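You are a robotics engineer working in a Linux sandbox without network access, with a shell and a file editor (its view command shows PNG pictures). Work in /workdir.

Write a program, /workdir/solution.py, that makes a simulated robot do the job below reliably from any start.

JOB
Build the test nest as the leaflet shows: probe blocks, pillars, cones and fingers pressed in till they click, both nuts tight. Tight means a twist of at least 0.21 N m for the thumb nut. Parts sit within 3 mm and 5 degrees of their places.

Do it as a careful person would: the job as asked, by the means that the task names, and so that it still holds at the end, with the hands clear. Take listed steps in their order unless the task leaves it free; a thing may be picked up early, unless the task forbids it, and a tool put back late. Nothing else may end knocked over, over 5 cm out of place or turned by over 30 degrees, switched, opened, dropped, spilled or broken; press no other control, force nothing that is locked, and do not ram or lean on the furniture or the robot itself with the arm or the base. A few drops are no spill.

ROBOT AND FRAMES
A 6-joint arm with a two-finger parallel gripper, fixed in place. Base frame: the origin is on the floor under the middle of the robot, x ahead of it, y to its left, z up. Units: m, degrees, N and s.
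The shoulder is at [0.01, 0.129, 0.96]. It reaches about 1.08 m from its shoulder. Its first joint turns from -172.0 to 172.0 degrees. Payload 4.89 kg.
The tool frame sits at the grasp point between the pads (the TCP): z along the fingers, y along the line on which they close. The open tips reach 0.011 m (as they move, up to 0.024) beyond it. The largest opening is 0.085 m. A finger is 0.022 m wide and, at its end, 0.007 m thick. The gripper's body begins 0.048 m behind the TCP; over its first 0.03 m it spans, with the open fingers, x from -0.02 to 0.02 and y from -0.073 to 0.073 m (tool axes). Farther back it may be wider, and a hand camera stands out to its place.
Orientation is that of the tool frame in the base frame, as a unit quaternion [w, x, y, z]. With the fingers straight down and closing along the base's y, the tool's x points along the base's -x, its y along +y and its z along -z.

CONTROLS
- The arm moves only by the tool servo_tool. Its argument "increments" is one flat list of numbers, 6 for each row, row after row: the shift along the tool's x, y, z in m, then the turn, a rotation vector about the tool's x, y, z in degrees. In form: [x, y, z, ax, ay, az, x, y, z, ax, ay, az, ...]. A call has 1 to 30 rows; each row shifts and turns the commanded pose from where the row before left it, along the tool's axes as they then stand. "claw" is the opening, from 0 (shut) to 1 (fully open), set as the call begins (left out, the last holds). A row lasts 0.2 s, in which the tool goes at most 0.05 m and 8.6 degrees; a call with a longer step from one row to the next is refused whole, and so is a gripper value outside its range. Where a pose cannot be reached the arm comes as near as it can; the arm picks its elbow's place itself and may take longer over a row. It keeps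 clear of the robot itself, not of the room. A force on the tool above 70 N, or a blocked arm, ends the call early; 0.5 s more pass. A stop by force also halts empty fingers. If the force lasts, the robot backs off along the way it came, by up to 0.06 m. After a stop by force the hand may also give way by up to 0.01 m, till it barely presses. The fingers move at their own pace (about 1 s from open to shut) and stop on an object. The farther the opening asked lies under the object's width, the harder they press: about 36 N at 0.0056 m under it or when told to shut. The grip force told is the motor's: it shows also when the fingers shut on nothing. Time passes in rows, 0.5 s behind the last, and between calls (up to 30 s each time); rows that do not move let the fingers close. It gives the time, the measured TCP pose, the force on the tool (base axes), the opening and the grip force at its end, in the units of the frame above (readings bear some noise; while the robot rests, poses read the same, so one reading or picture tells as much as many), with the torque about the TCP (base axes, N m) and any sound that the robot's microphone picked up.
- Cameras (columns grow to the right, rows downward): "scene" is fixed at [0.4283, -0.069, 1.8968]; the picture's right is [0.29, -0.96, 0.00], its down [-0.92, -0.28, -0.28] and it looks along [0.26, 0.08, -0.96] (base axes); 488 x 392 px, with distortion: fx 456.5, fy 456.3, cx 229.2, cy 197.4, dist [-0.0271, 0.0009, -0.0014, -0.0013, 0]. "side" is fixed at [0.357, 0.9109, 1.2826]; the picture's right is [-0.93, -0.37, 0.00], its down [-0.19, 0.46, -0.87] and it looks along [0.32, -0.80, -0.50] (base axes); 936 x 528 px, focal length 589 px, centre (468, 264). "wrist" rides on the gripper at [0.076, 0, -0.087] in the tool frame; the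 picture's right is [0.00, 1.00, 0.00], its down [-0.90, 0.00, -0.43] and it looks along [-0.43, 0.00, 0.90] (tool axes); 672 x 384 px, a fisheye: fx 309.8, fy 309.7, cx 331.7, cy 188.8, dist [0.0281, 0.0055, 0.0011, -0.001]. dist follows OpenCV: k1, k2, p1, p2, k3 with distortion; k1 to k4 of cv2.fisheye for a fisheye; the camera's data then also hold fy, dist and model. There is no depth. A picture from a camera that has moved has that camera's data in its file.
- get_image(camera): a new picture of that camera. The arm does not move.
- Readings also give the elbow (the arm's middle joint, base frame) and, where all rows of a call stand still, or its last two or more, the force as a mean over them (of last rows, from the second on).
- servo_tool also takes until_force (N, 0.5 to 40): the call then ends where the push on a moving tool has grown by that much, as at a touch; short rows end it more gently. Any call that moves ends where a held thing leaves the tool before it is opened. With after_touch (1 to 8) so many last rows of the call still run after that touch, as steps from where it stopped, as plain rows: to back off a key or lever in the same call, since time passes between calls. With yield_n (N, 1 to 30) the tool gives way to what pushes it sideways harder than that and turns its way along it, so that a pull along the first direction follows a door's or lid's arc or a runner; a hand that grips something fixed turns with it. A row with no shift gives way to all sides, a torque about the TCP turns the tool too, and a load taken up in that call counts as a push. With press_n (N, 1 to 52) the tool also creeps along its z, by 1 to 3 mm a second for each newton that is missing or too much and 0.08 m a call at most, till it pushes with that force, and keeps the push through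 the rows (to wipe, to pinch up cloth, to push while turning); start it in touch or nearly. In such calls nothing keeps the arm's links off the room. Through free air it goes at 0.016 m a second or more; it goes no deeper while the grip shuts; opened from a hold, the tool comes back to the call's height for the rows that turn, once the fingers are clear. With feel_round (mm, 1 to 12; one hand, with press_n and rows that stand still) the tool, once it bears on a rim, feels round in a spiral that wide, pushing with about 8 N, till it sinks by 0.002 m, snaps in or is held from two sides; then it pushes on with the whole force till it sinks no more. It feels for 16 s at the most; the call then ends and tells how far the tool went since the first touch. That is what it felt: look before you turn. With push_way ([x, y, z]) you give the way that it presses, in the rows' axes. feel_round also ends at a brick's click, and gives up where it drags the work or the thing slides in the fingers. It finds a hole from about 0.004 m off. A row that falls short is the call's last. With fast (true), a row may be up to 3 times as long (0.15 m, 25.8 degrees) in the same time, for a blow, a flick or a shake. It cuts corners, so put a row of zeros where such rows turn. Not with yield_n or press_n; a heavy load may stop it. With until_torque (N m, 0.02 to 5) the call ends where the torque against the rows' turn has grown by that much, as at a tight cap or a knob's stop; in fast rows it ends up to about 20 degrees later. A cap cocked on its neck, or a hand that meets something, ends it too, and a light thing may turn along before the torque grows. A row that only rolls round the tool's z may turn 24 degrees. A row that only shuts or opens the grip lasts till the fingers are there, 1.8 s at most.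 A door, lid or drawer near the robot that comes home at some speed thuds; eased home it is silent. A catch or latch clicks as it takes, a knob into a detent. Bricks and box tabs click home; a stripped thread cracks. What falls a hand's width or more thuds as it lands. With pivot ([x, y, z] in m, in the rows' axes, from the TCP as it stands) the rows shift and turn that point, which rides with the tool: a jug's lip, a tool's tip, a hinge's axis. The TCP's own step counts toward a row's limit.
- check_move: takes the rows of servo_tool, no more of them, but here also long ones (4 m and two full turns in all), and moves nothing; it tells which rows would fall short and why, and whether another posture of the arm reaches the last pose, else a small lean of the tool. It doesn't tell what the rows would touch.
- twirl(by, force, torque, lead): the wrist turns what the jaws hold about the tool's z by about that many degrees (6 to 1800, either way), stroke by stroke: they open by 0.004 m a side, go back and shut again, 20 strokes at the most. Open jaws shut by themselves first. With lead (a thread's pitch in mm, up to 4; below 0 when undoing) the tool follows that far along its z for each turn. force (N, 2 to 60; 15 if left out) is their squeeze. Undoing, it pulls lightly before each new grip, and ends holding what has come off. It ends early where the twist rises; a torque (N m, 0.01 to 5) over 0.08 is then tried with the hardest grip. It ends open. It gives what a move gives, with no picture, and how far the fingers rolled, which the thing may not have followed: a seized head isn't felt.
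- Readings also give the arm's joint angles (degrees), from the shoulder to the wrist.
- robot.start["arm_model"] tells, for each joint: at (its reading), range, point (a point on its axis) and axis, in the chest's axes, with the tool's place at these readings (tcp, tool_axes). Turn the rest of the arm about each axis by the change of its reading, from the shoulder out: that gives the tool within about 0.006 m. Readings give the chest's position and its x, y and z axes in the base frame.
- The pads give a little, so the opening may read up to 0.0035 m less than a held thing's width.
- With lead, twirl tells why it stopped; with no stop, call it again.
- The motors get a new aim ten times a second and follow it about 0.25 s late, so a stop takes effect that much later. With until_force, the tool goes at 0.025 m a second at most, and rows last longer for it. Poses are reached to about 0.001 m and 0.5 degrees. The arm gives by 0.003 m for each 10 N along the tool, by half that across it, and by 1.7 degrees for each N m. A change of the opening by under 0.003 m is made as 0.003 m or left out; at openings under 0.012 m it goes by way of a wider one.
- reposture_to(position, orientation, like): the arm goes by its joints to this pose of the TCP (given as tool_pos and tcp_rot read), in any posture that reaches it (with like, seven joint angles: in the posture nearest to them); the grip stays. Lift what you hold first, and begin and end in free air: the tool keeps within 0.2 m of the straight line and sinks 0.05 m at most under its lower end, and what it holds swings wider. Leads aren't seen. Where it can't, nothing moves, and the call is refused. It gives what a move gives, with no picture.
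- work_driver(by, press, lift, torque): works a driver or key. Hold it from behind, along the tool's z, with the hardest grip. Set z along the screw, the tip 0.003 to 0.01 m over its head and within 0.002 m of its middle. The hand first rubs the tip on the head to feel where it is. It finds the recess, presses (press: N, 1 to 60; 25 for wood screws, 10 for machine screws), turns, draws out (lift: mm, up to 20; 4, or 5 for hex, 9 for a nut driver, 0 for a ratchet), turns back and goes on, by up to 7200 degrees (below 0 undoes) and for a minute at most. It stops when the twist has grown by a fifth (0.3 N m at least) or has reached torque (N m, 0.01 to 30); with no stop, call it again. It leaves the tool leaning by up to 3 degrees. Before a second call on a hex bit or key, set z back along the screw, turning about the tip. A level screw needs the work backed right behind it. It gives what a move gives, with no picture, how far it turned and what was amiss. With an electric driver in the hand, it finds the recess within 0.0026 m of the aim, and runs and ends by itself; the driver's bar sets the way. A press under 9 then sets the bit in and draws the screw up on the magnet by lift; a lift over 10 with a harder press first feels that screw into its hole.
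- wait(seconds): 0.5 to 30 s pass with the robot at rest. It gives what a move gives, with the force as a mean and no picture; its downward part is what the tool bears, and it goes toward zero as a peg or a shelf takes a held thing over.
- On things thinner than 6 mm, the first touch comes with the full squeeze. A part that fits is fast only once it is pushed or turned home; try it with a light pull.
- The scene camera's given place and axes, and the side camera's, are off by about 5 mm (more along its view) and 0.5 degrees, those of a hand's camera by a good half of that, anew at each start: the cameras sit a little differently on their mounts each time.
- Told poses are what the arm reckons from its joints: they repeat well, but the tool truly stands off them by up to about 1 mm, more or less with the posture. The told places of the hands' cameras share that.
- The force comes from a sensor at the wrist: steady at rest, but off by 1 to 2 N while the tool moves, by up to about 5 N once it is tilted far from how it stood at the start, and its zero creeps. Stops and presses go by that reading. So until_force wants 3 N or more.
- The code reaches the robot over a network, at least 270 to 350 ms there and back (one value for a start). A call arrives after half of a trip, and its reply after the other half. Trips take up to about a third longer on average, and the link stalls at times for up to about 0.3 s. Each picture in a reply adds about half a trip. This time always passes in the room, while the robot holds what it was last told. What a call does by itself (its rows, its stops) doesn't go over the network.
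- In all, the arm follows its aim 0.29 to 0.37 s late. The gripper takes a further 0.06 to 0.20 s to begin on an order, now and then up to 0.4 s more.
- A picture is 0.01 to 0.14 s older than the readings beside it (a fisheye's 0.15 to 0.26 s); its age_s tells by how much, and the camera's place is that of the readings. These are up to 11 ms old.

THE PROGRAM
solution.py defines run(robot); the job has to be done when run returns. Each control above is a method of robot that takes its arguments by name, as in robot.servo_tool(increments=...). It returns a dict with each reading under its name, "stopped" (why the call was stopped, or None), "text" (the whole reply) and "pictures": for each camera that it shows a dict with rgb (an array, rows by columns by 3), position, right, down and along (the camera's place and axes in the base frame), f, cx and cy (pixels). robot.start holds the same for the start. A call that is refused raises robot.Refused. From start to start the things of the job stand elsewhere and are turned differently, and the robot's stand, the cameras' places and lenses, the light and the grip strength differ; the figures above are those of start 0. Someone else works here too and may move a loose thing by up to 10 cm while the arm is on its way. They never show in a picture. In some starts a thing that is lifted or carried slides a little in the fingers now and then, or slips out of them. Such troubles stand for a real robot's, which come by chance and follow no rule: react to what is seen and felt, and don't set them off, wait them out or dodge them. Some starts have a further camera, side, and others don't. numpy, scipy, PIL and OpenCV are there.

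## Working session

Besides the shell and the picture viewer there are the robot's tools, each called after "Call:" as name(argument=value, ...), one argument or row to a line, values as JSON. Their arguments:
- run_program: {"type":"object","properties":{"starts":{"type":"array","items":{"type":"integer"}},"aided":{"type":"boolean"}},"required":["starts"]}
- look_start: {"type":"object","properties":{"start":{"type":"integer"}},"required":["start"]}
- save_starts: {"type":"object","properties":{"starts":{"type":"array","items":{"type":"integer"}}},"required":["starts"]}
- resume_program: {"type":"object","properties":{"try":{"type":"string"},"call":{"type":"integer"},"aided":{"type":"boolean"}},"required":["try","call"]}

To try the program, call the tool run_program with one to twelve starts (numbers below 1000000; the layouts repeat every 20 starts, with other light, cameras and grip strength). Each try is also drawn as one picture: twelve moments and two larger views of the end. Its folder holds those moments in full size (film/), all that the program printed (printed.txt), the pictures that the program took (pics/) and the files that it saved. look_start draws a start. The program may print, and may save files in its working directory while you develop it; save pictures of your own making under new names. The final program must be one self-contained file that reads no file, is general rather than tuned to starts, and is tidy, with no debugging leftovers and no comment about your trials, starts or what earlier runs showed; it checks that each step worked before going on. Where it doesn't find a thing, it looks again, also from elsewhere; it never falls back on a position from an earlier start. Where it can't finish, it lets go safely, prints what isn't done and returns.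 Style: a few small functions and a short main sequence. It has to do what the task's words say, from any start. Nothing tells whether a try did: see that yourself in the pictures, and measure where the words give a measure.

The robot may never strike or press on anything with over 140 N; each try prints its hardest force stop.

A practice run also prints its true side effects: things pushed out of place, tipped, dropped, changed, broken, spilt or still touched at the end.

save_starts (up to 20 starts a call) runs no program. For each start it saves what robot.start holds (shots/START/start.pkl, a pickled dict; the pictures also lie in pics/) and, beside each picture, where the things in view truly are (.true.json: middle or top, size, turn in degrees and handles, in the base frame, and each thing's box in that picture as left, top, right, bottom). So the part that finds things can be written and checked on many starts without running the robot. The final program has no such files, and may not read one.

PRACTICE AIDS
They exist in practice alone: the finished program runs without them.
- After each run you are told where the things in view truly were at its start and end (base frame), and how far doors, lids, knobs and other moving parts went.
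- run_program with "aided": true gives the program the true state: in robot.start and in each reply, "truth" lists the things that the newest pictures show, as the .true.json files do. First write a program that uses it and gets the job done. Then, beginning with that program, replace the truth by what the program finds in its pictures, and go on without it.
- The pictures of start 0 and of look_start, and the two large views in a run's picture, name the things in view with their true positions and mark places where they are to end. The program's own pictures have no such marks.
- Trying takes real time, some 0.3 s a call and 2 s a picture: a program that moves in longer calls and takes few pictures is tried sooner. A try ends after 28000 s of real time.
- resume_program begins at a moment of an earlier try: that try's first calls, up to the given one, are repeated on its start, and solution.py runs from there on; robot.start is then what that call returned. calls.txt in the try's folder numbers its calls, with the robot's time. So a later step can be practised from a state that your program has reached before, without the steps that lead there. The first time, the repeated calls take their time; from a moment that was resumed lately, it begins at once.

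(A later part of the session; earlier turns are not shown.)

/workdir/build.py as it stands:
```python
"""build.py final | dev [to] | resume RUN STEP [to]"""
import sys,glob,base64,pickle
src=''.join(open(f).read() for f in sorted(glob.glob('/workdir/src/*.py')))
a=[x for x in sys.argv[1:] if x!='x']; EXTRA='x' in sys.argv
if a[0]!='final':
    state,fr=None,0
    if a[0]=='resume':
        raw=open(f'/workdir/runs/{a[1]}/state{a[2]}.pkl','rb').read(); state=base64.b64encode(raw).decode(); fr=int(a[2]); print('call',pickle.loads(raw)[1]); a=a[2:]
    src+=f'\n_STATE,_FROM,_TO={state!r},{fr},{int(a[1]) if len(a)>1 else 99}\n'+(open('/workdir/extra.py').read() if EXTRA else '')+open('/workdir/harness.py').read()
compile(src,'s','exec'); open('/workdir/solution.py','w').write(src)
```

```bash
cd /workdir; ls; wc -l src/*.py harness.py build.py; ps aux | grep python | head
```

```text
an.py
ba.py
build.py
cam.py
close.py
data
dev.py
e1.py
ed.py
extra.py
harness.py
lg.py
lib0.py
mont.py
mos.py
mv.py
o1.txt
o2.txt
pics
runs
shots
show.py
shw.py
solution.py
src
start0
sub.py
t1.py
t10.py
t11.py
t12.py
t13.py
t14.py
t15.py
t16.py
t17.py
t18.py
t19.py
t2.py
t20.py
t21.py
t22.py
t23.py
t24.py
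t25.py
t26.py
t27.py
t28.py
t29.py
t3.py
t30.py
t31.py
t32.py
t33.py
t34.py
t35.py
t36.py
t4.py
t5.py
t6.py
t7.py
t8.py
t9.py
tools.py
v
   87 src/a_geometry.py
   41 src/b_hand.py
  123 src/b_parts.py
  214 src/c_vision.py
  253 src/d_find.py
  114 src/e_reach.py
  126 src/f_grasp.py
   68 src/g_arm.py
  189 src/h_cell.py
  300 src/i_handle.py
   79 src/z_main.py
   85 harness.py
   10 build.py
 1689 total
agent     6329  0.0  0.0   4320  2628 ?        S    13:35   0:00 grep python
```

```bash
cd /workdir; cat src/a_geometry.py src/b_hand.py src/b_parts.py
```

```text
"""Build the test nest: find each part with the hand camera, fit it, and check that it sits.

Lengths are in mm, angles in degrees, poses are 4 x 4 matrices in the robot's base frame.
"""
from collections import Counter
from contextlib import suppress
from dataclasses import dataclass, field, replace
from functools import cache
from itertools import islice, product

import cv2
import numpy as np
from numpy.linalg import inv, norm
from scipy import ndimage
from scipy.spatial import ConvexHull
from scipy.spatial.transform import Rotation

X, Y, Z = np.eye(3)
TABLE = 740.0


# ------------------------------------------------------------------ geometry

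def pose(rotation=np.eye(3), place=(0, 0, 0)):
    T = np.eye(4)
    T[:3, :3], T[:3, 3] = rotation, place
    return T


def shift(x=0, y=0, z=0):
    return pose(place=(x, y, z))


def turn(axis, angle):
    return twist(np.r_[0, 0, 0, axis * angle])


def twist(v):
    """The pose of a shift v[:3] and a rotation vector v[3:]."""
    return pose(cv2.Rodrigues(np.radians(np.asarray(v[3:], float)))[0], v[:3])


def between(A, B):
    """The shift and rotation vector that lead from A to B, along A's axes."""
    D = inv(A) @ B
    return np.r_[D[:3, 3], Rotation.from_matrix(D[:3, :3]).as_rotvec(degrees=True)]


def placed(T, points):
    return np.asarray(points, float) @ T[:3, :3].T + T[:3, 3]


def unit(v):
    return v / (norm(v, axis=-1, keepdims=True) + 1e-12)


def angle(a, b):
    return np.degrees(np.arccos(np.clip(unit(a) @ unit(b), -1, 1)))


def aligned(T, own_axis, direction, about=(0, 0, 0)):
    """T turned the shortest way, about a point of its own, so that own_axis points in a direction."""
    now = T[:3, :3] @ own_axis
    R = turn(unit(np.cross(now, direction)), angle(now, direction))[:3, :3] @ T[:3, :3]
    return pose(R, placed(T, about) - R @ about)


def disc(r, z, x=0, y=0):
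    a = np.linspace(0, 2 * np.pi, 20, endpoint=False)
    return np.c_[x + r * np.cos(a), y + r * np.sin(a), np.full(20, z)]


def rod(r, z0, z1, x=0, y=0):
    return np.r_[disc(r, z0, x, y), disc(r, z1, x, y)]


def tile(length, width, z, x=0, y=0):
    return np.array([(1, 1, 0), (-1, 1, 0), (-1, -1, 0), (1, -1, 0)]) * (length / 2, width / 2, 0) + (x, y, z)


def box(length, width, z0, z1, x=0, y=0):
    return np.r_[tile(length, width, z0, x, y), tile(length, width, z1, x, y)]


def bevelled(corners, bevel):
    inward = np.sign(corners.mean(axis=0) - corners) * bevel
    return np.concatenate([corners + inward * (1 - axis) for axis in (X, Y, Z)])


# ------------------------------------------------------------------ the hand's shape

CAMERA = pose(np.array([[0, 1, 0], [-0.903, 0, -0.4297], [-0.4297, 0, 0.903]]).T, (76, 0, -87))


def tip(opening):
    """How far the finger tips reach beyond the TCP."""
    return np.sqrt(57.15 ** 2 - (opening / 2 - 6) ** 2) - 33.35


def finger_solids(opening):
    """Convex pieces of both fingers, in the tool frame."""
    inner, end = opening / 2, tip(opening)
    outer = 64 + 12 * opening / 85
    finger = [box(22, 6.5, end - 6, end, 0, inner + 3.25),
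              box(22, 12, end - 38, end - 6, 0, inner + 6),
              np.r_[tile(36, 24, end - 41, 0, inner + 12), tile(36, outer - 12, -62, 0, outer / 2 + 6)]]
    return finger + [solid * (1, -1, 1) for solid in finger]


def surface(solids, step):
    """Points all over some convex pieces, about that far apart."""
    points = []
    for solid in solids:
        for a, b, c in solid[ConvexHull(solid).simplices]:
            n = int(max(norm(a - b), norm(b - c), norm(c - a)) / step) + 1
            i, j = np.nonzero(np.tri(n + 1))
            points.append(a + np.outer(i / n, b - a) + np.outer(j / n, c - b))
    points = np.concatenate(points)
    return np.concatenate([points[np.unique((points / step).round(), axis=0, return_index=True)[1]], *solids])


@cache
def hand_points(opening):
    """Points on the finger pads, on the links that carry them, and on the rest of the hand."""
    fingers = finger_solids(opening)
    links = fingers[2::3] + [box(40, 128 + 24 * opening / 85, -80, -62), box(40, 60, -62, -48)]
    body = [rod(40, -200, -88), box(24, 44, -120, -83, -44), box(34, 30, -116, -80, 84), box(60, 24, -130, -105, 60)]
    return surface(fingers[:2] + fingers[3:5], 2), surface(links, 5), surface(body, 15)


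# ------------------------------------------------------------------ the parts

@dataclass(eq=False)
class Stance:
    """A way to rest on a top at z = 0, and the marks that then show: (shade, convex shape), the plainest first."""
    rest: np.ndarray
    marks: list


@dataclass(eq=False)
class Kind:
    """A kind of thing. Its origin lies on the face that it sits on in the nest, z points up."""
    name: str
    solids: list                               # convex pieces, the body first
    stances: list
    count: int = 1
    large: bool = False
    spots: list = field(default_factory=list)  # (shade, points) that tell which way round it lies
    hold: tuple = ()                           # a plate's: place of the finger tips, turn of the hand, width, drop
    pegs: tuple = ()                           # where along x it has pegs

    @property
    def top(self):
        return np.concatenate(self.solids)[:, 2].max()

    @property
    def peg_length(self):
        return -np.concatenate(self.solids)[:, 2].min()

    @property
    def middle(self):
        return (self.solids[0].min(axis=0) + self.solids[0].max(axis=0)) / 2


@dataclass(eq=False)
class Thing:
    kind: Kind
    marks: list
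    pose: np.ndarray
    score: float = 1
    seated: bool = False

    @property
    def middle(self):
        return placed(self.pose, self.kind.middle)


def holes(radius, z, places):
    return [('hole', disc(radius, z, x, y)) for x, y in places]


def on_side(radius):
    return shift(z=radius) @ turn(X, 90)


def large_kind(name, solids, height, marks, hold=()):
    return Kind(name, solids, [Stance(shift(z=height), marks)], large=True, hold=hold)


def block_kind(name, shade, length, width, pitch):
    body, probes = box(length, width, 0, 21), box(length - 6, width - 6, 21, 31)
    pegs = (-pitch / 2, pitch / 2)
    row = np.linspace(5 - length / 2, length / 2 - 5, 12)
    rests = on_side(width / 2), shift(), shift(z=length / 2) @ turn(Y, 90)
    return Kind(name + ' block', [body, probes] + [rod(2.3, -10, 0, x) for x in pegs],
                [Stance(rest, [(shade, bevelled(body, 0.9))]) for rest in rests], pegs=pegs,
                spots=[('olive', [(x, y, 26.5) for x in row]) for y in (4.5 - width / 2, width / 2 - 4.5)])


def pin_kind(name, shade, solids, radius, count):
    marks = [(shade, solid) for solid in solids]
    return Kind(name, solids, [Stance(on_side(radius), marks), Stance(shift(), marks)], count, pegs=(0,))


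RODS = [(-97.6, 0), (97.6, 0)]
PILLAR_HOLES = [(-78, 58), (78, 58), (-78, -58), (78, -58)]
BLOCK_HOLES = [(-40, 28), (-40, 8), (26, 22), (42, 22), (-16, -28), (16, -28)]
CONE_HOLES = [(-40, 61.5), (-69, 30), (40, -61.5), (69, -30)]
FINGER_HOLES = [(-35, 0), (35, 0)]
PILLAR_RACK, CONE_RACK = ([(x, y) for x in (-75, -25, 25, 75)] for y in (-40, -100))
BLOCK_RACK = [(-75, 20), (-75, 40), (-21, 30), (11, 30), (62, 30), (78, 30)]
FINGER_RACK = [(-28, 105.5), (28, 105.5)]
KNOBS = [rod(9, 8, 30, 92, 50), rod(9, 8, 30, -92, -50)]
WINDOWS = [tile(43.5, 15, 8, 0, -28), tile(17.5, 29.5, 8, -40, 18), tile(29, 21, 8, 34, 22)]
HOLDER_SHAPE = [box(220, 260, -15, 0), box(100, 30, 0, 52, 0, 105.5)]
LEAN = turn(X, 60)

BASE = large_kind('base', [box(230, 160, -21, 0)] + [rod(4, 0, 98, *p) for p in RODS], 21,
                  [('dark', box(230, 160, -21, 0))] + holes(2.85, 0, PILLAR_HOLES) + holes(2.35, 0, BLOCK_HOLES))
HOLDER = large_kind('holder', HOLDER_SHAPE, 15, [('dark', solid) for solid in HOLDER_SHAPE]
                    + holes(3.8, 0, PILLAR_RACK) + holes(3.3, 0, CONE_RACK + BLOCK_RACK) + holes(3.8, 52, FINGER_RACK))
LEAFLET = large_kind('leaflet', [placed(LEAN, box(426, 302, -4, 2, 0, 150)), box(426, 400, 0, 6, 0, 200)], 2,
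                     [('dark', placed(LEAN, tile(91, 63, 0, 151.5, 46))),
                      ('white', placed(LEAN, tile(420, 297, 0, 0, 148.5)))])
CARRIER = large_kind('carrier plate', [box(220, 146, 0, 8)] + KNOBS, 16,
                     [('gold', tile(220, 146, 8))] + holes(4.2, 8, RODS) + holes(2.35, 8, CONE_HOLES)
                     + [('hole', knob) for knob in KNOBS] + [('pale', window) for window in WINDOWS],
                     ((0, -54.25, 1.5), 0, 37, 4.5))
BOARD = large_kind('board', [box(125, 110, 0, 1.6), box(26, 18, 0, 17, -11.3, 30), box(27, 20, 0, 15, -2.4, 11),
                             box(22, 15, 0, 13, 31, 41), box(112, 98, 0, 9)], 16,
                   [('green', np.r_[tile(125, 90, 1.6), tile(105, 110, 1.6)]), ('lime', box(22, 15, 2, 11, 31, 41)),
                    ('gold', box(9, 18, 2, 13, -11.3, 10.5)), ('gold', box(9, 18, 2, 13, 6.5, 12)),
                    ('white', box(10, 25, 2, 8, -50.5, -19))], ((-2.4, 8, 4.6), 90, 26.5, 0))
BAR_TOP = [('olive', tile(226, 30, 12))] + holes(4.2, 12, RODS) + holes(2.9, 12, FINGER_HOLES)
BAR_EDGE = [('olive', box(226, 30, 0, 12))] + BAR_TOP[1:] + [(s, c * (1, -1, 0)) for s, c in BAR_TOP[1:]]
BAR = Kind('press bar', [box(226, 30, 0, 12)],
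           [Stance(shift(z=16), BAR_TOP), Stance(shift(), BAR_TOP), Stance(on_side(15), BAR_EDGE)], large=True)
RED = block_kind('red', 'red', 32, 20, 20)
BLUE = block_kind('blue', 'blue', 46, 18, 32)
YELLOW = block_kind('yellow', 'gold', 32, 24, 16)
PILLAR = pin_kind('pillar', 'gold', [rod(7, 0, 25), np.r_[rod(2.75, -7, 0), disc(1.2, -9.4)]], 7, 4)
CONE = pin_kind('cone', 'white', [np.r_[rod(6, 0, 10), disc(2, 20)], np.r_[rod(2.4, -4.5, 0), disc(1, -6.6)]], 6, 4)
SLEEVE = Kind('sleeve', [rod(10, 0, 40)], [Stance(shift(), [('hole', disc(4.3, 40)), ('white', disc(10, 40))]),
                                           Stance(on_side(10), [('white', rod(10, 0, 40))])], 2)
NUT = Kind('thumb nut', [rod(15, 0, 12)], [Stance(shift(), [('orange', rod(15, 0, 12)), ('hole', disc(4.2, 12))])], 2)
FINGER_SHAPE = [rod(7.5, 0, 13), np.r_[rod(2.8, -42, 0), disc(1, -49.5)]]
FINGER = Kind('finger', FINGER_SHAPE, [Stance(shift(), [('white', FINGER_SHAPE[0])]),
                                       Stance(shift(z=7.4) @ turn(X, 82.5), [('white', solid) for solid in FINGER_SHAPE])], 2, pegs=(0,))
FIXTURES = (HOLDER, BASE, LEAFLET)
LARGE_KINDS = FIXTURES + (CARRIER, BOARD, BAR)
SMALL_KINDS = (RED, BLUE, NUT, YELLOW, PILLAR, FINGER, SLEEVE, CONE)
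```

```bash
cd /workdir; cat src/c_vision.py src/d_find.py
```

```text
# ------------------------------------------------------------------ pictures

SHADES = {  # weights of red, green and blue that make a colour stand out
    'red': (1.2, -2, .8), 'blue': (-1.5, 0, 1.5), 'gold': (.7, .7, -1.4), 'orange': (1, 0, -1),
    'olive': (0, 2, -2), 'green': (-1.5, 3, -1.5), 'lime': (-1, 1, 0), 'pale': (-.5, -.5, 1),
    'white': (.3, .5, 1.2), 'dark': (-.33, -.33, -.33), 'hole': (-.33, -.33, -.33)}


@dataclass
class Lens:
    """What is learnt about the hand camera: the error of its mount and its colour cast."""
    mount: np.ndarray = field(default_factory=lambda: np.eye(4))
    tint: np.ndarray = field(default_factory=lambda: np.ones(3))
    calibrated: bool = False


class View:
    """A picture of the hand camera, with the fingers masked out."""

    def __init__(self, picture, lens, opening):
        self.rgb, self.lens, self.shades = picture['rgb'], lens, {}
        axes = np.array([picture['right'], picture['down'], picture['along']]).T
        self.told = pose(Rotation.from_matrix(axes).as_matrix(), 1000 * np.array(picture['position']))
        self.focal = np.array([picture['f'], picture['fy']])
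        self.middle = np.array([picture['cx'], picture['cy']])
        self.bend = np.r_[picture['dist'][::-1], 1]
        self.free = np.zeros(self.rgb.shape[:2], np.uint8)
        self.free[4:-4, 4:-4] = norm(np.mgrid[4:self.rgb.shape[0] - 4, 4:self.rgb.shape[1] - 4].T - self.middle[::-1], axis=2).T < 350
        self.hide(finger_solids(opening), self.told @ inv(CAMERA))

    def hide(self, solids, T):
        """Mask out what some solids at a pose cover."""
        for solid in solids:
            hull = cv2.convexHull(self.pixels(placed(T, solid)).round().astype(np.int32))
            cv2.fillConvexPoly(self.free, hull, 0)
            cv2.polylines(self.free, [hull], True, 0, 4 if self.lens.calibrated else 30)

    @property
    def pose(self):
        return self.told @ self.lens.mount

    def pixels(self, points):
        q = placed(inv(self.pose), points)
        r = np.hypot(q[..., 0], q[..., 1]) + 1e-9
        a = np.arctan2(r, q[..., 2])
        return q[..., :2] * (a * np.polyval(self.bend, a * a) / r)[..., None] * self.focal + self.middle

    def shows(self, uv):
        return sample(self.free, uv) > 0

    def shade(self, name):
        """How strongly each pixel has a colour, or for 'light' how bright its surroundings are."""
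        if name not in self.shades:
            rgb = self.rgb / np.float32(self.lens.tint)
            if name == 'light':
                self.shades[name] = cv2.GaussianBlur(rgb.max(axis=2), (0, 0), 2.5) + 15
            else:
                self.shades[name] = cv2.GaussianBlur(rgb @ np.float32(SHADES[name]), (0, 0), 0.7)
        return self.shades[name]


def sample(image, uv):
    """The image's values at an array of places, 0 outside it."""
    flat = np.float32(uv).reshape(-1, 2)
    grid = np.resize(flat, (len(flat) // 512 + 1, 512, 2))
    values = cv2.remap(image, grid, None, cv2.INTER_LINEAR)
    return values.reshape(-1, *image.shape[2:])[:len(flat)].reshape(*uv.shape[:-1], *image.shape[2:])


# ------------------------------------------------------------------ fitting outlines

def rim(corners):
    """The silhouette of a convex shape given in camera axes: its corners in order, or None if unseen."""
    if corners[:, 2].min() < 10:
        return None
    if is_flat(corners):
        facing = unit(np.cross(corners[1] - corners[0], corners[2] - corners[1])) @ unit(corners.mean(axis=0))
        if facing > -0.2:
            return None
    return corners[cv2.convexHull(np.float32(corners[:, :2] / corners[:, 2:]), returnPoints=False).ravel()]


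def is_flat(corners):
    return abs((corners - corners[0]) @ unit(np.cross(corners[1] - corners[0], corners[2] - corners[1]))).max() < 1e-3


def covered(loop, points):
    a, p = loop[:, :2] / loop[:, 2:], points[:, :2] / points[:, 2:]
    side, to = unit(np.roll(a, -1, axis=0) - a), p[:, None] - a
    return (side[:, 0] * to[..., 1] - side[:, 1] * to[..., 0] > -0.003).all(axis=1)


def outline(marks, T, view, ground=None):
    """Points along the visible outlines of a thing at pose T: {shade: (points, pixels, outward normals)}."""
    to_camera = inv(view.pose) @ T
    loops = [(shade, rim(placed(to_camera, corners)), is_flat(corners)) for shade, corners in marks]
    loops = [entry for entry in loops if entry[1] is not None]
    found = {}
    for shade, loop, _ in loops:
        closed = np.r_[loop, loop[:1]]
        run = np.r_[0, np.cumsum(norm(np.diff(closed[:, :2] / closed[:, 2:], axis=0), axis=1))]
        count = int(np.clip(run[-1] * view.focal[0] / 2, 12, 70))
        at = (np.arange(count) + 0.5) * run[-1] / count
        edge = np.searchsorted(run, at) - 1
        along = closed[edge + 1] - closed[edge]
        points = closed[edge] + along * ((at - run[edge]) / (run[edge + 1] - run[edge]))[:, None]
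        keep = np.ones(count, bool)
        for other_shade, other, flat in loops:
            if other is not loop and other_shade == shade and not flat:
                keep &= ~covered(other, points)
        found.setdefault(shade, []).append(np.stack([points, points + 0.1 * unit(along)])[:, keep])
    for shade, pairs in found.items():
        points, ahead = placed(view.pose, np.concatenate(pairs, axis=1))
        uv = view.pixels(points)
        normal = unit(view.pixels(ahead) - uv)[:, ::-1] * (1, -1)
        keep = view.shows(uv)
        if ground is not None:
            keep &= ground.in_sight(points, view.pose[:3, 3])
        found[shade] = points[keep], uv[keep], normal[keep]
    return {shade: entry for shade, entry in found.items() if len(entry[0])}


def edge_strength(view, shade, uv, normal):
    """From 0 to 1, how clearly the shade falls off along the normals at these pixels."""
    image, across = view.shade(shade), normal[..., ::-1] * (1, -1)
    fall = sample(image, uv - normal) - sample(image, uv + normal)
    skew = abs(sample(image, uv - across) - sample(image, uv + across))
    contrast = np.maximum(fall - skew, 0) / (sample(view.shade('light'), uv) + 1)
    return contrast ** 2 / (contrast ** 2 + 0.07 ** 2)


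def edge_offsets(view, shade, uv, normal, reach):
    """How far along each normal the picture has its edge, and how clear that edge is."""
    steps = np.arange(-reach - 1, reach + 1.1, 0.5)
    profile = sample(view.shade(shade), uv[:, None] + steps[:, None] * normal[:, None])
    fall, steps = profile[:, :-2] - profile[:, 2:], steps[1:-1]
    peak = (fall[:, 1:-1] >= fall[:, :-2]) & (fall[:, 1:-1] > fall[:, 2:])
    best = 1 + np.argmax(peak * fall[:, 1:-1] / (1 + (steps[1:-1] / reach) ** 2), axis=1)
    rows = np.arange(len(uv))
    left, top, right = (fall[rows, best + k] for k in (-1, 0, 1))
    offset = steps[best] + np.clip(0.25 * (right - left) / (2 * top - left - right + 1e-6), -0.25, 0.25)
    return offset, peak[rows, best - 1] * edge_strength(view, shade, uv + offset[:, None] * normal, normal)


def leverage(frame, points, pull):
    """How pixels respond when the points shift and turn along the axes of a frame."""
    R = frame[:3, :3]
    return np.c_[pull @ R, np.radians(np.cross(points - frame[:3, 3], pull) @ R)]


def fit(marks, T, views, slack, reach=4, ground=None, frame=None, mount_slack=None):
    """Refine a pose so that the marks' outlines lie on the pictures' edges.

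    slack tells how far it may shift and turn along the axes of frame (the room's, if none is given).
    With mount_slack the camera's mount is refined along with it.
    """
    frame = pose(place=T[:3, 3]) if frame is None else frame
    prior = np.r_[slack, np.zeros(6) if mount_slack is None else mount_slack]
    stiffness, state = np.diag(1 / (prior ** 2 + 1e-10)), np.zeros(12)
    start, lens = inv(frame) @ T, views[0].lens
    mount = lens.mount
    for span in np.maximum(reach * np.array([1, 1, 0.7, 0.5, 0.3, 0.2]), 1.5):
        rows = []
        for view in views:
            for shade, (points, uv, normal) in outline(marks, T, view, ground).items():
                pull = np.stack([((view.pixels(points + 0.1 * d) - uv) * normal).sum(axis=1) for d in (X, Y, Z)], 1) * 10
                rows.append(np.c_[leverage(frame @ twist(state[:6]), points, pull), -leverage(view.pose, points, pull),
                                  np.transpose(edge_offsets(view, shade, uv, normal, span))])
        if not rows:
            break
        rows = np.concatenate(rows)
        J, offset, clarity, step = rows[:, :12], rows[:, 12], rows[:, 13], np.zeros(12)
        for scale in (span, span / 2, span / 3, span / 3):
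            weighted = J.T * (0.6 * clarity / (1 + ((offset - J @ step) / scale) ** 2) ** 2)
            step = np.linalg.solve(weighted @ J + stiffness, weighted @ offset - stiffness @ state)
        state += step
        T = frame @ twist(state[:6]) @ start
        if mount_slack is not None:
            lens.mount = mount @ twist(state[6:])
    return T


def agreement(marks, T, views, ground=None):
    """From 0 to 1, how much of the marks' outlines the pictures bear out."""
    strengths = [edge_strength(view, shade, uv, normal) for view in views
                 for shade, (_, uv, normal) in outline(marks, T, view, ground).items()]
    return sum(s.sum() for s in strengths) / (sum(map(len, strengths)) + 5)


def slide(marks, T, views, shifts):
    """The shift of a pose that the pictures bear out best: (agreement, pose)."""
    total, count = np.zeros(len(shifts)), 5
    middle = placed(T, marks[0][1].mean(axis=0))
    for view in views:
        moves = view.pixels(middle + shifts) - view.pixels(middle)
        for shade, (_, uv, normal) in outline(marks, T, view).items():
            total += edge_strength(view, shade, uv[::2] + moves[:, None], normal[::2]).sum(axis=1)
            count += len(uv[::2])
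    return total.max() / count, shift(*shifts[total.argmax()]) @ T


def tinge(kind, T, views):
    """From 0 to 1, how well a kind's telling spots have their shade, in the worst view that shows them."""
    shares = []
    for view in views if kind.spots else []:
        to_camera = inv(view.pose) @ T
        body = rim(placed(to_camera, kind.solids[0]))
        shown = [(shade, view.pixels(placed(T, points))) for shade, points in kind.spots
                 if body is not None and covered(body, placed(to_camera, points)).mean() < 0.5]
        shares.append(max((np.clip(sample(view.shade(shade), uv) / (sample(view.shade('light'), uv) + 1), 0, 0.5).mean() * 2
                           for shade, uv in shown), default=np.nan))
    return np.nanmean(shares) if np.isfinite(shares).any() else 0.2 * bool(kind.spots)


# ------------------------------------------------------------------ what stands on the table

class Ground:
    """The height of the table and of the things on it, on a grid of 1 mm."""
    CORNER, SIZE = np.array([200, -800]), np.array([1050, 1650])

    def __init__(self, things, clutter=()):
        height = np.full(self.SIZE, TABLE, np.float32)
        for x, y in self.cells(np.reshape(clutter, (-1, 3))):
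            height[x - 2:x + 3, y - 2:y + 3] = TABLE + 16
        self.heights = {0: height}
        self.holes = [placed(thing.pose, shape.mean(axis=0)) for thing in things
                      for shade, shape in thing.marks if shade == 'hole']
        for thing in things:
            for solid in thing.kind.solids:
                self.add(placed(thing.pose, solid))

    def cells(self, points):
        return np.clip((points[..., :2] - self.CORNER).round().astype(int), 0, self.SIZE - 1)

    def add(self, corners):
        cells = self.cells(corners)
        low, high = cells.min(axis=0), cells.max(axis=0) + 1
        inside = np.zeros(high - low, np.uint8)
        cv2.fillConvexPoly(inside, cv2.convexHull(np.int32(cells - low)[:, ::-1].copy()), 1)
        x, y = np.nonzero(inside) + low[:, None]
        top = np.full(len(x), corners[:, 2].max())
        for a, b, c, d in ConvexHull(corners).equations:
            if c > 0.4:
                top = np.minimum(top, -(a * (x + self.CORNER[0]) + b * (y + self.CORNER[1]) + d) / c)
        self.heights[0][x, y] = np.maximum(self.heights[0][x, y], top)

    def at(self, points, spread=0):
        """The greatest height within spread of each point."""
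        if spread not in self.heights:
            kernel = cv2.getStructuringElement(cv2.MORPH_ELLIPSE, (2 * spread + 1,) * 2)
            self.heights[spread] = cv2.dilate(self.heights[0], kernel)
        cells = self.cells(points)
        return self.heights[spread][cells[..., 0], cells[..., 1]]

    def clearance(self, points, spread):
        return (points[:, 2] - self.at(points, spread)).min()

    def takes(self, thing, within):
        """Whether there is a hole under each of a thing's pegs."""
        return all(any(norm((placed(thing.pose, X * x) - hole)[:2]) < within for hole in self.holes)
                   for x in thing.kind.pegs)

    def in_sight(self, points, eye):
        rays = points[:, None] + np.arange(6, 100, 4)[:, None] * unit(eye - points)[:, None]
        return (rays[..., 2] > self.at(rays) - 1).all(axis=1)


# ------------------------------------------------------------------ finding things in pictures

def mosaic(views, ground, lift, step):
    """A map of what lies that high over the ground, the table's colour as 1, and its cells' places.

    Each cell comes from the view that sees it most nearly from above.
    """
    xs, ys = np.arange(340, 1120, step), np.arange(-720, 760, step)
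    places = np.stack(np.broadcast_arrays(xs[:, None], ys, 0), axis=-1).astype(np.float32)
    places[..., 2] = ground.at(places) + lift
    image, slant = np.ones(places.shape, np.float32), np.full(places.shape[:2], 1.0)
    for view in views:
        x, y, height = view.pose[:3, 3] - (0, 0, TABLE)
        here = np.hypot(xs[:, None] - x, ys - y) / height
        cells = here < slant
        uv = view.pixels(places[cells])
        cells[cells.copy()] = shown = view.shows(uv)
        white = np.percentile(view.rgb[40:230, 100:570].mean(axis=2), 70) * view.lens.tint
        image[cells], slant[cells] = sample(view.rgb, uv[shown]) / white, here[cells]
    return image, places


def patches(image, shade, shapes, step):
    """Where a mosaic shows the outline of these shapes in that shade, the clearest first: (cell, yaw)."""
    values = cv2.GaussianBlur(image @ np.float32(SHADES[shade]), (0, 0), 1)
    slopes = np.gradient(values) / (cv2.GaussianBlur(image.max(axis=2), (0, 0), 2) + 0.1)
    slopes /= np.hypot(*slopes) + (0.04 if shade in ('white', 'dark') else 0.1)
    radius = norm(np.concatenate(shapes)[:, :2], axis=1).max()
    reach = int(radius / step) + 3
    best, best_yaw = np.zeros(values.shape), np.zeros(values.shape)
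    for yaw in np.arange(0, 360 if len(shapes) > 1 else 180, np.clip(350 / radius, 3, 30)):
        footprint = np.zeros((8 * (2 * reach + 1),) * 2, np.float32)
        for shape in shapes:
            corners = 8 * (placed(turn(Z, yaw), shape)[:, 1::-1] / step + reach + 0.5)
            cv2.fillConvexPoly(footprint, cv2.convexHull(np.int32(corners)), 1)
        edges = np.gradient(cv2.resize(footprint, None, fx=1 / 8, fy=1 / 8, interpolation=cv2.INTER_AREA))
        response = sum(cv2.filter2D(slope, -1, edge) for slope, edge in zip(slopes, edges)) / np.hypot(*edges).sum()
        best_yaw[response > best] = yaw
        best = np.maximum(best, response)
    peaks = np.argwhere((best == ndimage.maximum_filter(best, int(min(1.4 * radius, 30) / step))) & (best > 0.15))
    return [(cell, best_yaw[cell]) for cell in sorted(map(tuple, peaks), key=lambda cell: -best[cell])]


def nearest_views(views, point, number):
    seeing = [view for view in views if view.shows(view.pixels(point + tile(20, 20, 0))).all()]
    return sorted(seeing, key=lambda view: norm(view.pose[:3, 3] - point))[:number]


def guesses(kind, stance, place, yaws=None):
    """Things at rest with their plainest mark over a place on a top, turned in each of these ways."""
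    x, y, _ = placed(stance.rest, stance.marks[0][1]).mean(axis=0)
    if yaws is None:
        yaws = [0] if is_round(kind) and stance.rest[2, 2] > 0.9 else range(0, 360, 15)
    return [Thing(kind, stance.marks, shift(*place) @ turn(Z, yaw) @ shift(-x, -y) @ stance.rest) for yaw in yaws]


def is_round(kind):
    return len(kind.solids[0]) > 8


def is_upright(thing):
    return thing.pose[2, 2] > 0.9


def merit(thing, views, weight=0.3):
    return thing.score + weight * tinge(thing.kind, thing.pose, views)


def shifts_within(reach, step, heights=(0,)):
    line = np.arange(-reach, reach + 0.1, step)
    return np.array(list(product(line, line, heights)))


def refined(thing, views, ground):
    """A thing whose pose is roughly right, fitted to the pictures."""
    kind, T = thing.kind, thing.pose
    slack = (10, 10, 0, 0, 0, 5) if kind in FIXTURES else (5, 5, 5, 10, 10, 10) if len(views) > 1 else (5, 5, 1, 1, 1, 10)
    if kind.large:
        T = fit(thing.marks[:1], T, views, slack, 10, ground, pose(place=thing.middle))
        T = slide(thing.marks, T, views, shifts_within(9, 1.5))[1]
    T = fit(thing.marks, T, views, slack, 4, ground, pose(place=placed(T, kind.middle)))
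    return replace(thing, pose=T, score=agreement(thing.marks, T, views, ground) * (angle(thing.pose[2, :3], T[2, :3]) < 45))


def match(things, views, reach, ground=None):
    """The one of several rough guesses that, once refined, fits the pictures best."""
    large, stances = things[0].kind.large, {}
    shifts = shifts_within(reach, 2) if large else shifts_within(reach, 1.5, (0, 7, 14))
    for thing in things:
        thing.score, thing.pose = slide(thing.marks[:1] if large else thing.marks, thing.pose, views, shifts)
        stances.setdefault(tuple(thing.pose[2, :3].round(2)), []).append(thing)
    best = [thing for alike in stances.values()
            for thing in sorted(alike, key=lambda thing: -merit(thing, views))[:max(2, 4 // len(stances))]]
    return max((refined(thing, views, ground) for thing in best), key=lambda thing: merit(thing, views, 0.15))


def settled(thing, views, ground):
    """The thing laid flat on the top under it, if the pictures allow that."""
    kind, up = thing.kind, thing.pose[2, :3]
    flat = np.eye(3)[abs(up).argmax()] * np.sign(up[abs(up).argmax()])
    if is_round(kind) and not flat[2]:
        flat = unit(up * (1, 1, 0))
    T = aligned(thing.pose, flat, Z, kind.middle)
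    gap = placed(T, kind.solids[0])[:, 2].min() - ground.at(thing.middle)
    rests = -9 < gap < 3
    T = fit(thing.marks, raised(T, -gap * rests), views, (2, 2, 0.6 if rests else 2, 0, 0, 5), 3, ground, pose(place=thing.middle))
    score = agreement(thing.marks, T, views, ground)
    allowed = 0 if kind.large else 0.08 if rests or flat[2] else 0.02
    return replace(thing, pose=T, score=score) if score > thing.score - allowed and angle(up, flat) < 12 else thing


def likely_poses(thing, ground):
    """The ways in which a thing may lie about where it was last seen."""
    kind, rough = thing.kind, [replace(thing)]
    if kind is BAR:
        level = shift(*thing.middle) @ turn(Z, np.degrees(np.arctan2(*thing.pose[1::-1, 0])))
        rough += [Thing(BAR, BAR_EDGE if roll else BAR_TOP, level @ turn(X, roll) @ shift(*-BAR.middle), seated=thing.seated)
                  for roll in (0, -25, 25)]
    elif not kind.large:
        place = np.r_[thing.middle[:2], ground.at(thing.middle)]
        stances = kind.stances + [replace(kind.stances[0], rest=shift(z=6) @ turn(X, 20) @ kind.stances[0].rest)] * bool(kind.spots)
        rough += [guess for stance in stances for guess in guesses(kind, stance, place)]
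    return [guess for guess in rough if not (kind is CONE and is_upright(guess) and not ground.takes(guess, 12))] or rough


def identify(thing, views, ground, reach):
    """The thing that close pictures show about where one was seen before, whichever way it lies.

    One that stands with no holes for its pegs is taken to stand on its head.
    """
    found = settled(match(likely_poses(thing, ground), views, reach, ground), views, ground)
    found.score *= is_possible(found, ground)
    if is_upright(found) and not ground.takes(found, 4):
        found.pose = found.pose @ shift(*found.kind.middle) @ turn(X, 180) @ shift(*-found.kind.middle)
    return found


def is_possible(thing, ground):
    """Whether a thing can be where it seems to be: not sunk into a top, in mid-air, or balanced on its peg."""
    if thing.kind is CONE and is_upright(thing) and not ground.takes(thing, 6):
        return False
    return thing.kind.large or (thing.middle[2] - ground.at(thing.middle) > 2
                                and ground.clearance(placed(thing.pose, thing.kind.solids[0]), 0) < 19)


def covers(thing, point, margin=0):
    """Whether a point lies over or under the box around a thing."""
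    corners = placed(thing.pose, np.concatenate(thing.kind.solids))
    return cv2.pointPolygonTest(cv2.convexHull(np.float32(corners[:, :2])), np.float32(point[:2]).tolist(), True) > -margin


def is_same_place(thing, other):
    return not other.kind.large and norm(thing.middle - other.middle) < 10


def plausibility(thing, known, ground):
    """From 0 to 1: a small thing is hardly a known one again, or the edge of a large one."""
    under = [other.kind for other in known if not thing.kind.large and covers(other, thing.middle, 3)]
    if not is_possible(thing, ground) or FINGER in under:
        return 0
    return 0.7 if {BASE, CARRIER, BAR} & set(under) else 1


def templates(kind):
    """How a kind shows in a mosaic: (stance, shapes, that mosaic's lift and step)."""
    if kind is LEAFLET:
        yield from ((kind.stances[0], [tile(91, depth, 0)], (40, 3)) for depth in (35, 55))
        return
    for stance in kind.stances:
        shade, first = stance.marks[0][0], placed(stance.rest, stance.marks[0][1])
        shapes = [placed(stance.rest, shape) - first.mean(axis=0) for s, shape in stance.marks if s == shade]
        lift = min(first[:, 2].mean() // 4 * 4 + 2, 40)
        yield (stance, shapes[:1], (24, 3)) if kind.large else (stance, shapes, (lift, 1.5))


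def search(kind, views, known, ground, mosaics):
    """All that looks like a kind in pictures of the whole table and is not a known thing, the likeliest first."""
    others = [thing for thing in known if kind.large or thing.kind not in (BASE, HOLDER, CARRIER, BAR)]
    found = []
    for stance, shapes, setting in templates(kind):
        if setting not in mosaics:
            mosaics[setting] = mosaic(views, ground, *setting)
        image, places = mosaics[setting]
        neutral = cv2.blur(np.float32(np.ptp(image, axis=2) < 0.15), (int(240 / setting[1]),) * 2)
        peaks = (peak for peak in patches(image, stance.marks[0][0], shapes, setting[1])
                 if neutral[peak[0]] > 0.45 - 0.25 * (kind is CARRIER) and not any(covers(thing, places[peak[0]]) for thing in others))
        for cell, yaw in islice(peaks, 20 if kind.large else 8 + 3 * kind.count):
            near = nearest_views(views, places[cell], 3 if views[0].lens.calibrated else 1)
            if not near:
                continue
            yaws = range(-120, -59, 6) if kind is LEAFLET else (yaw, yaw + 180) if kind.large else None
            thing = match(guesses(kind, stance, places[cell] - (0, 0, setting[0]), yaws), near, 16 if kind.large else 6)
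            thing.score = merit(thing, near) * plausibility(thing, known, ground)
            found.append(thing)
            if sum(thing.score > 0.7 for thing in found) >= kind.count:
                break
    found.sort(key=lambda thing: -thing.score)
    return [thing for i, thing in enumerate(found) if not any(covers(better, thing.middle) for better in found[:i])]
```

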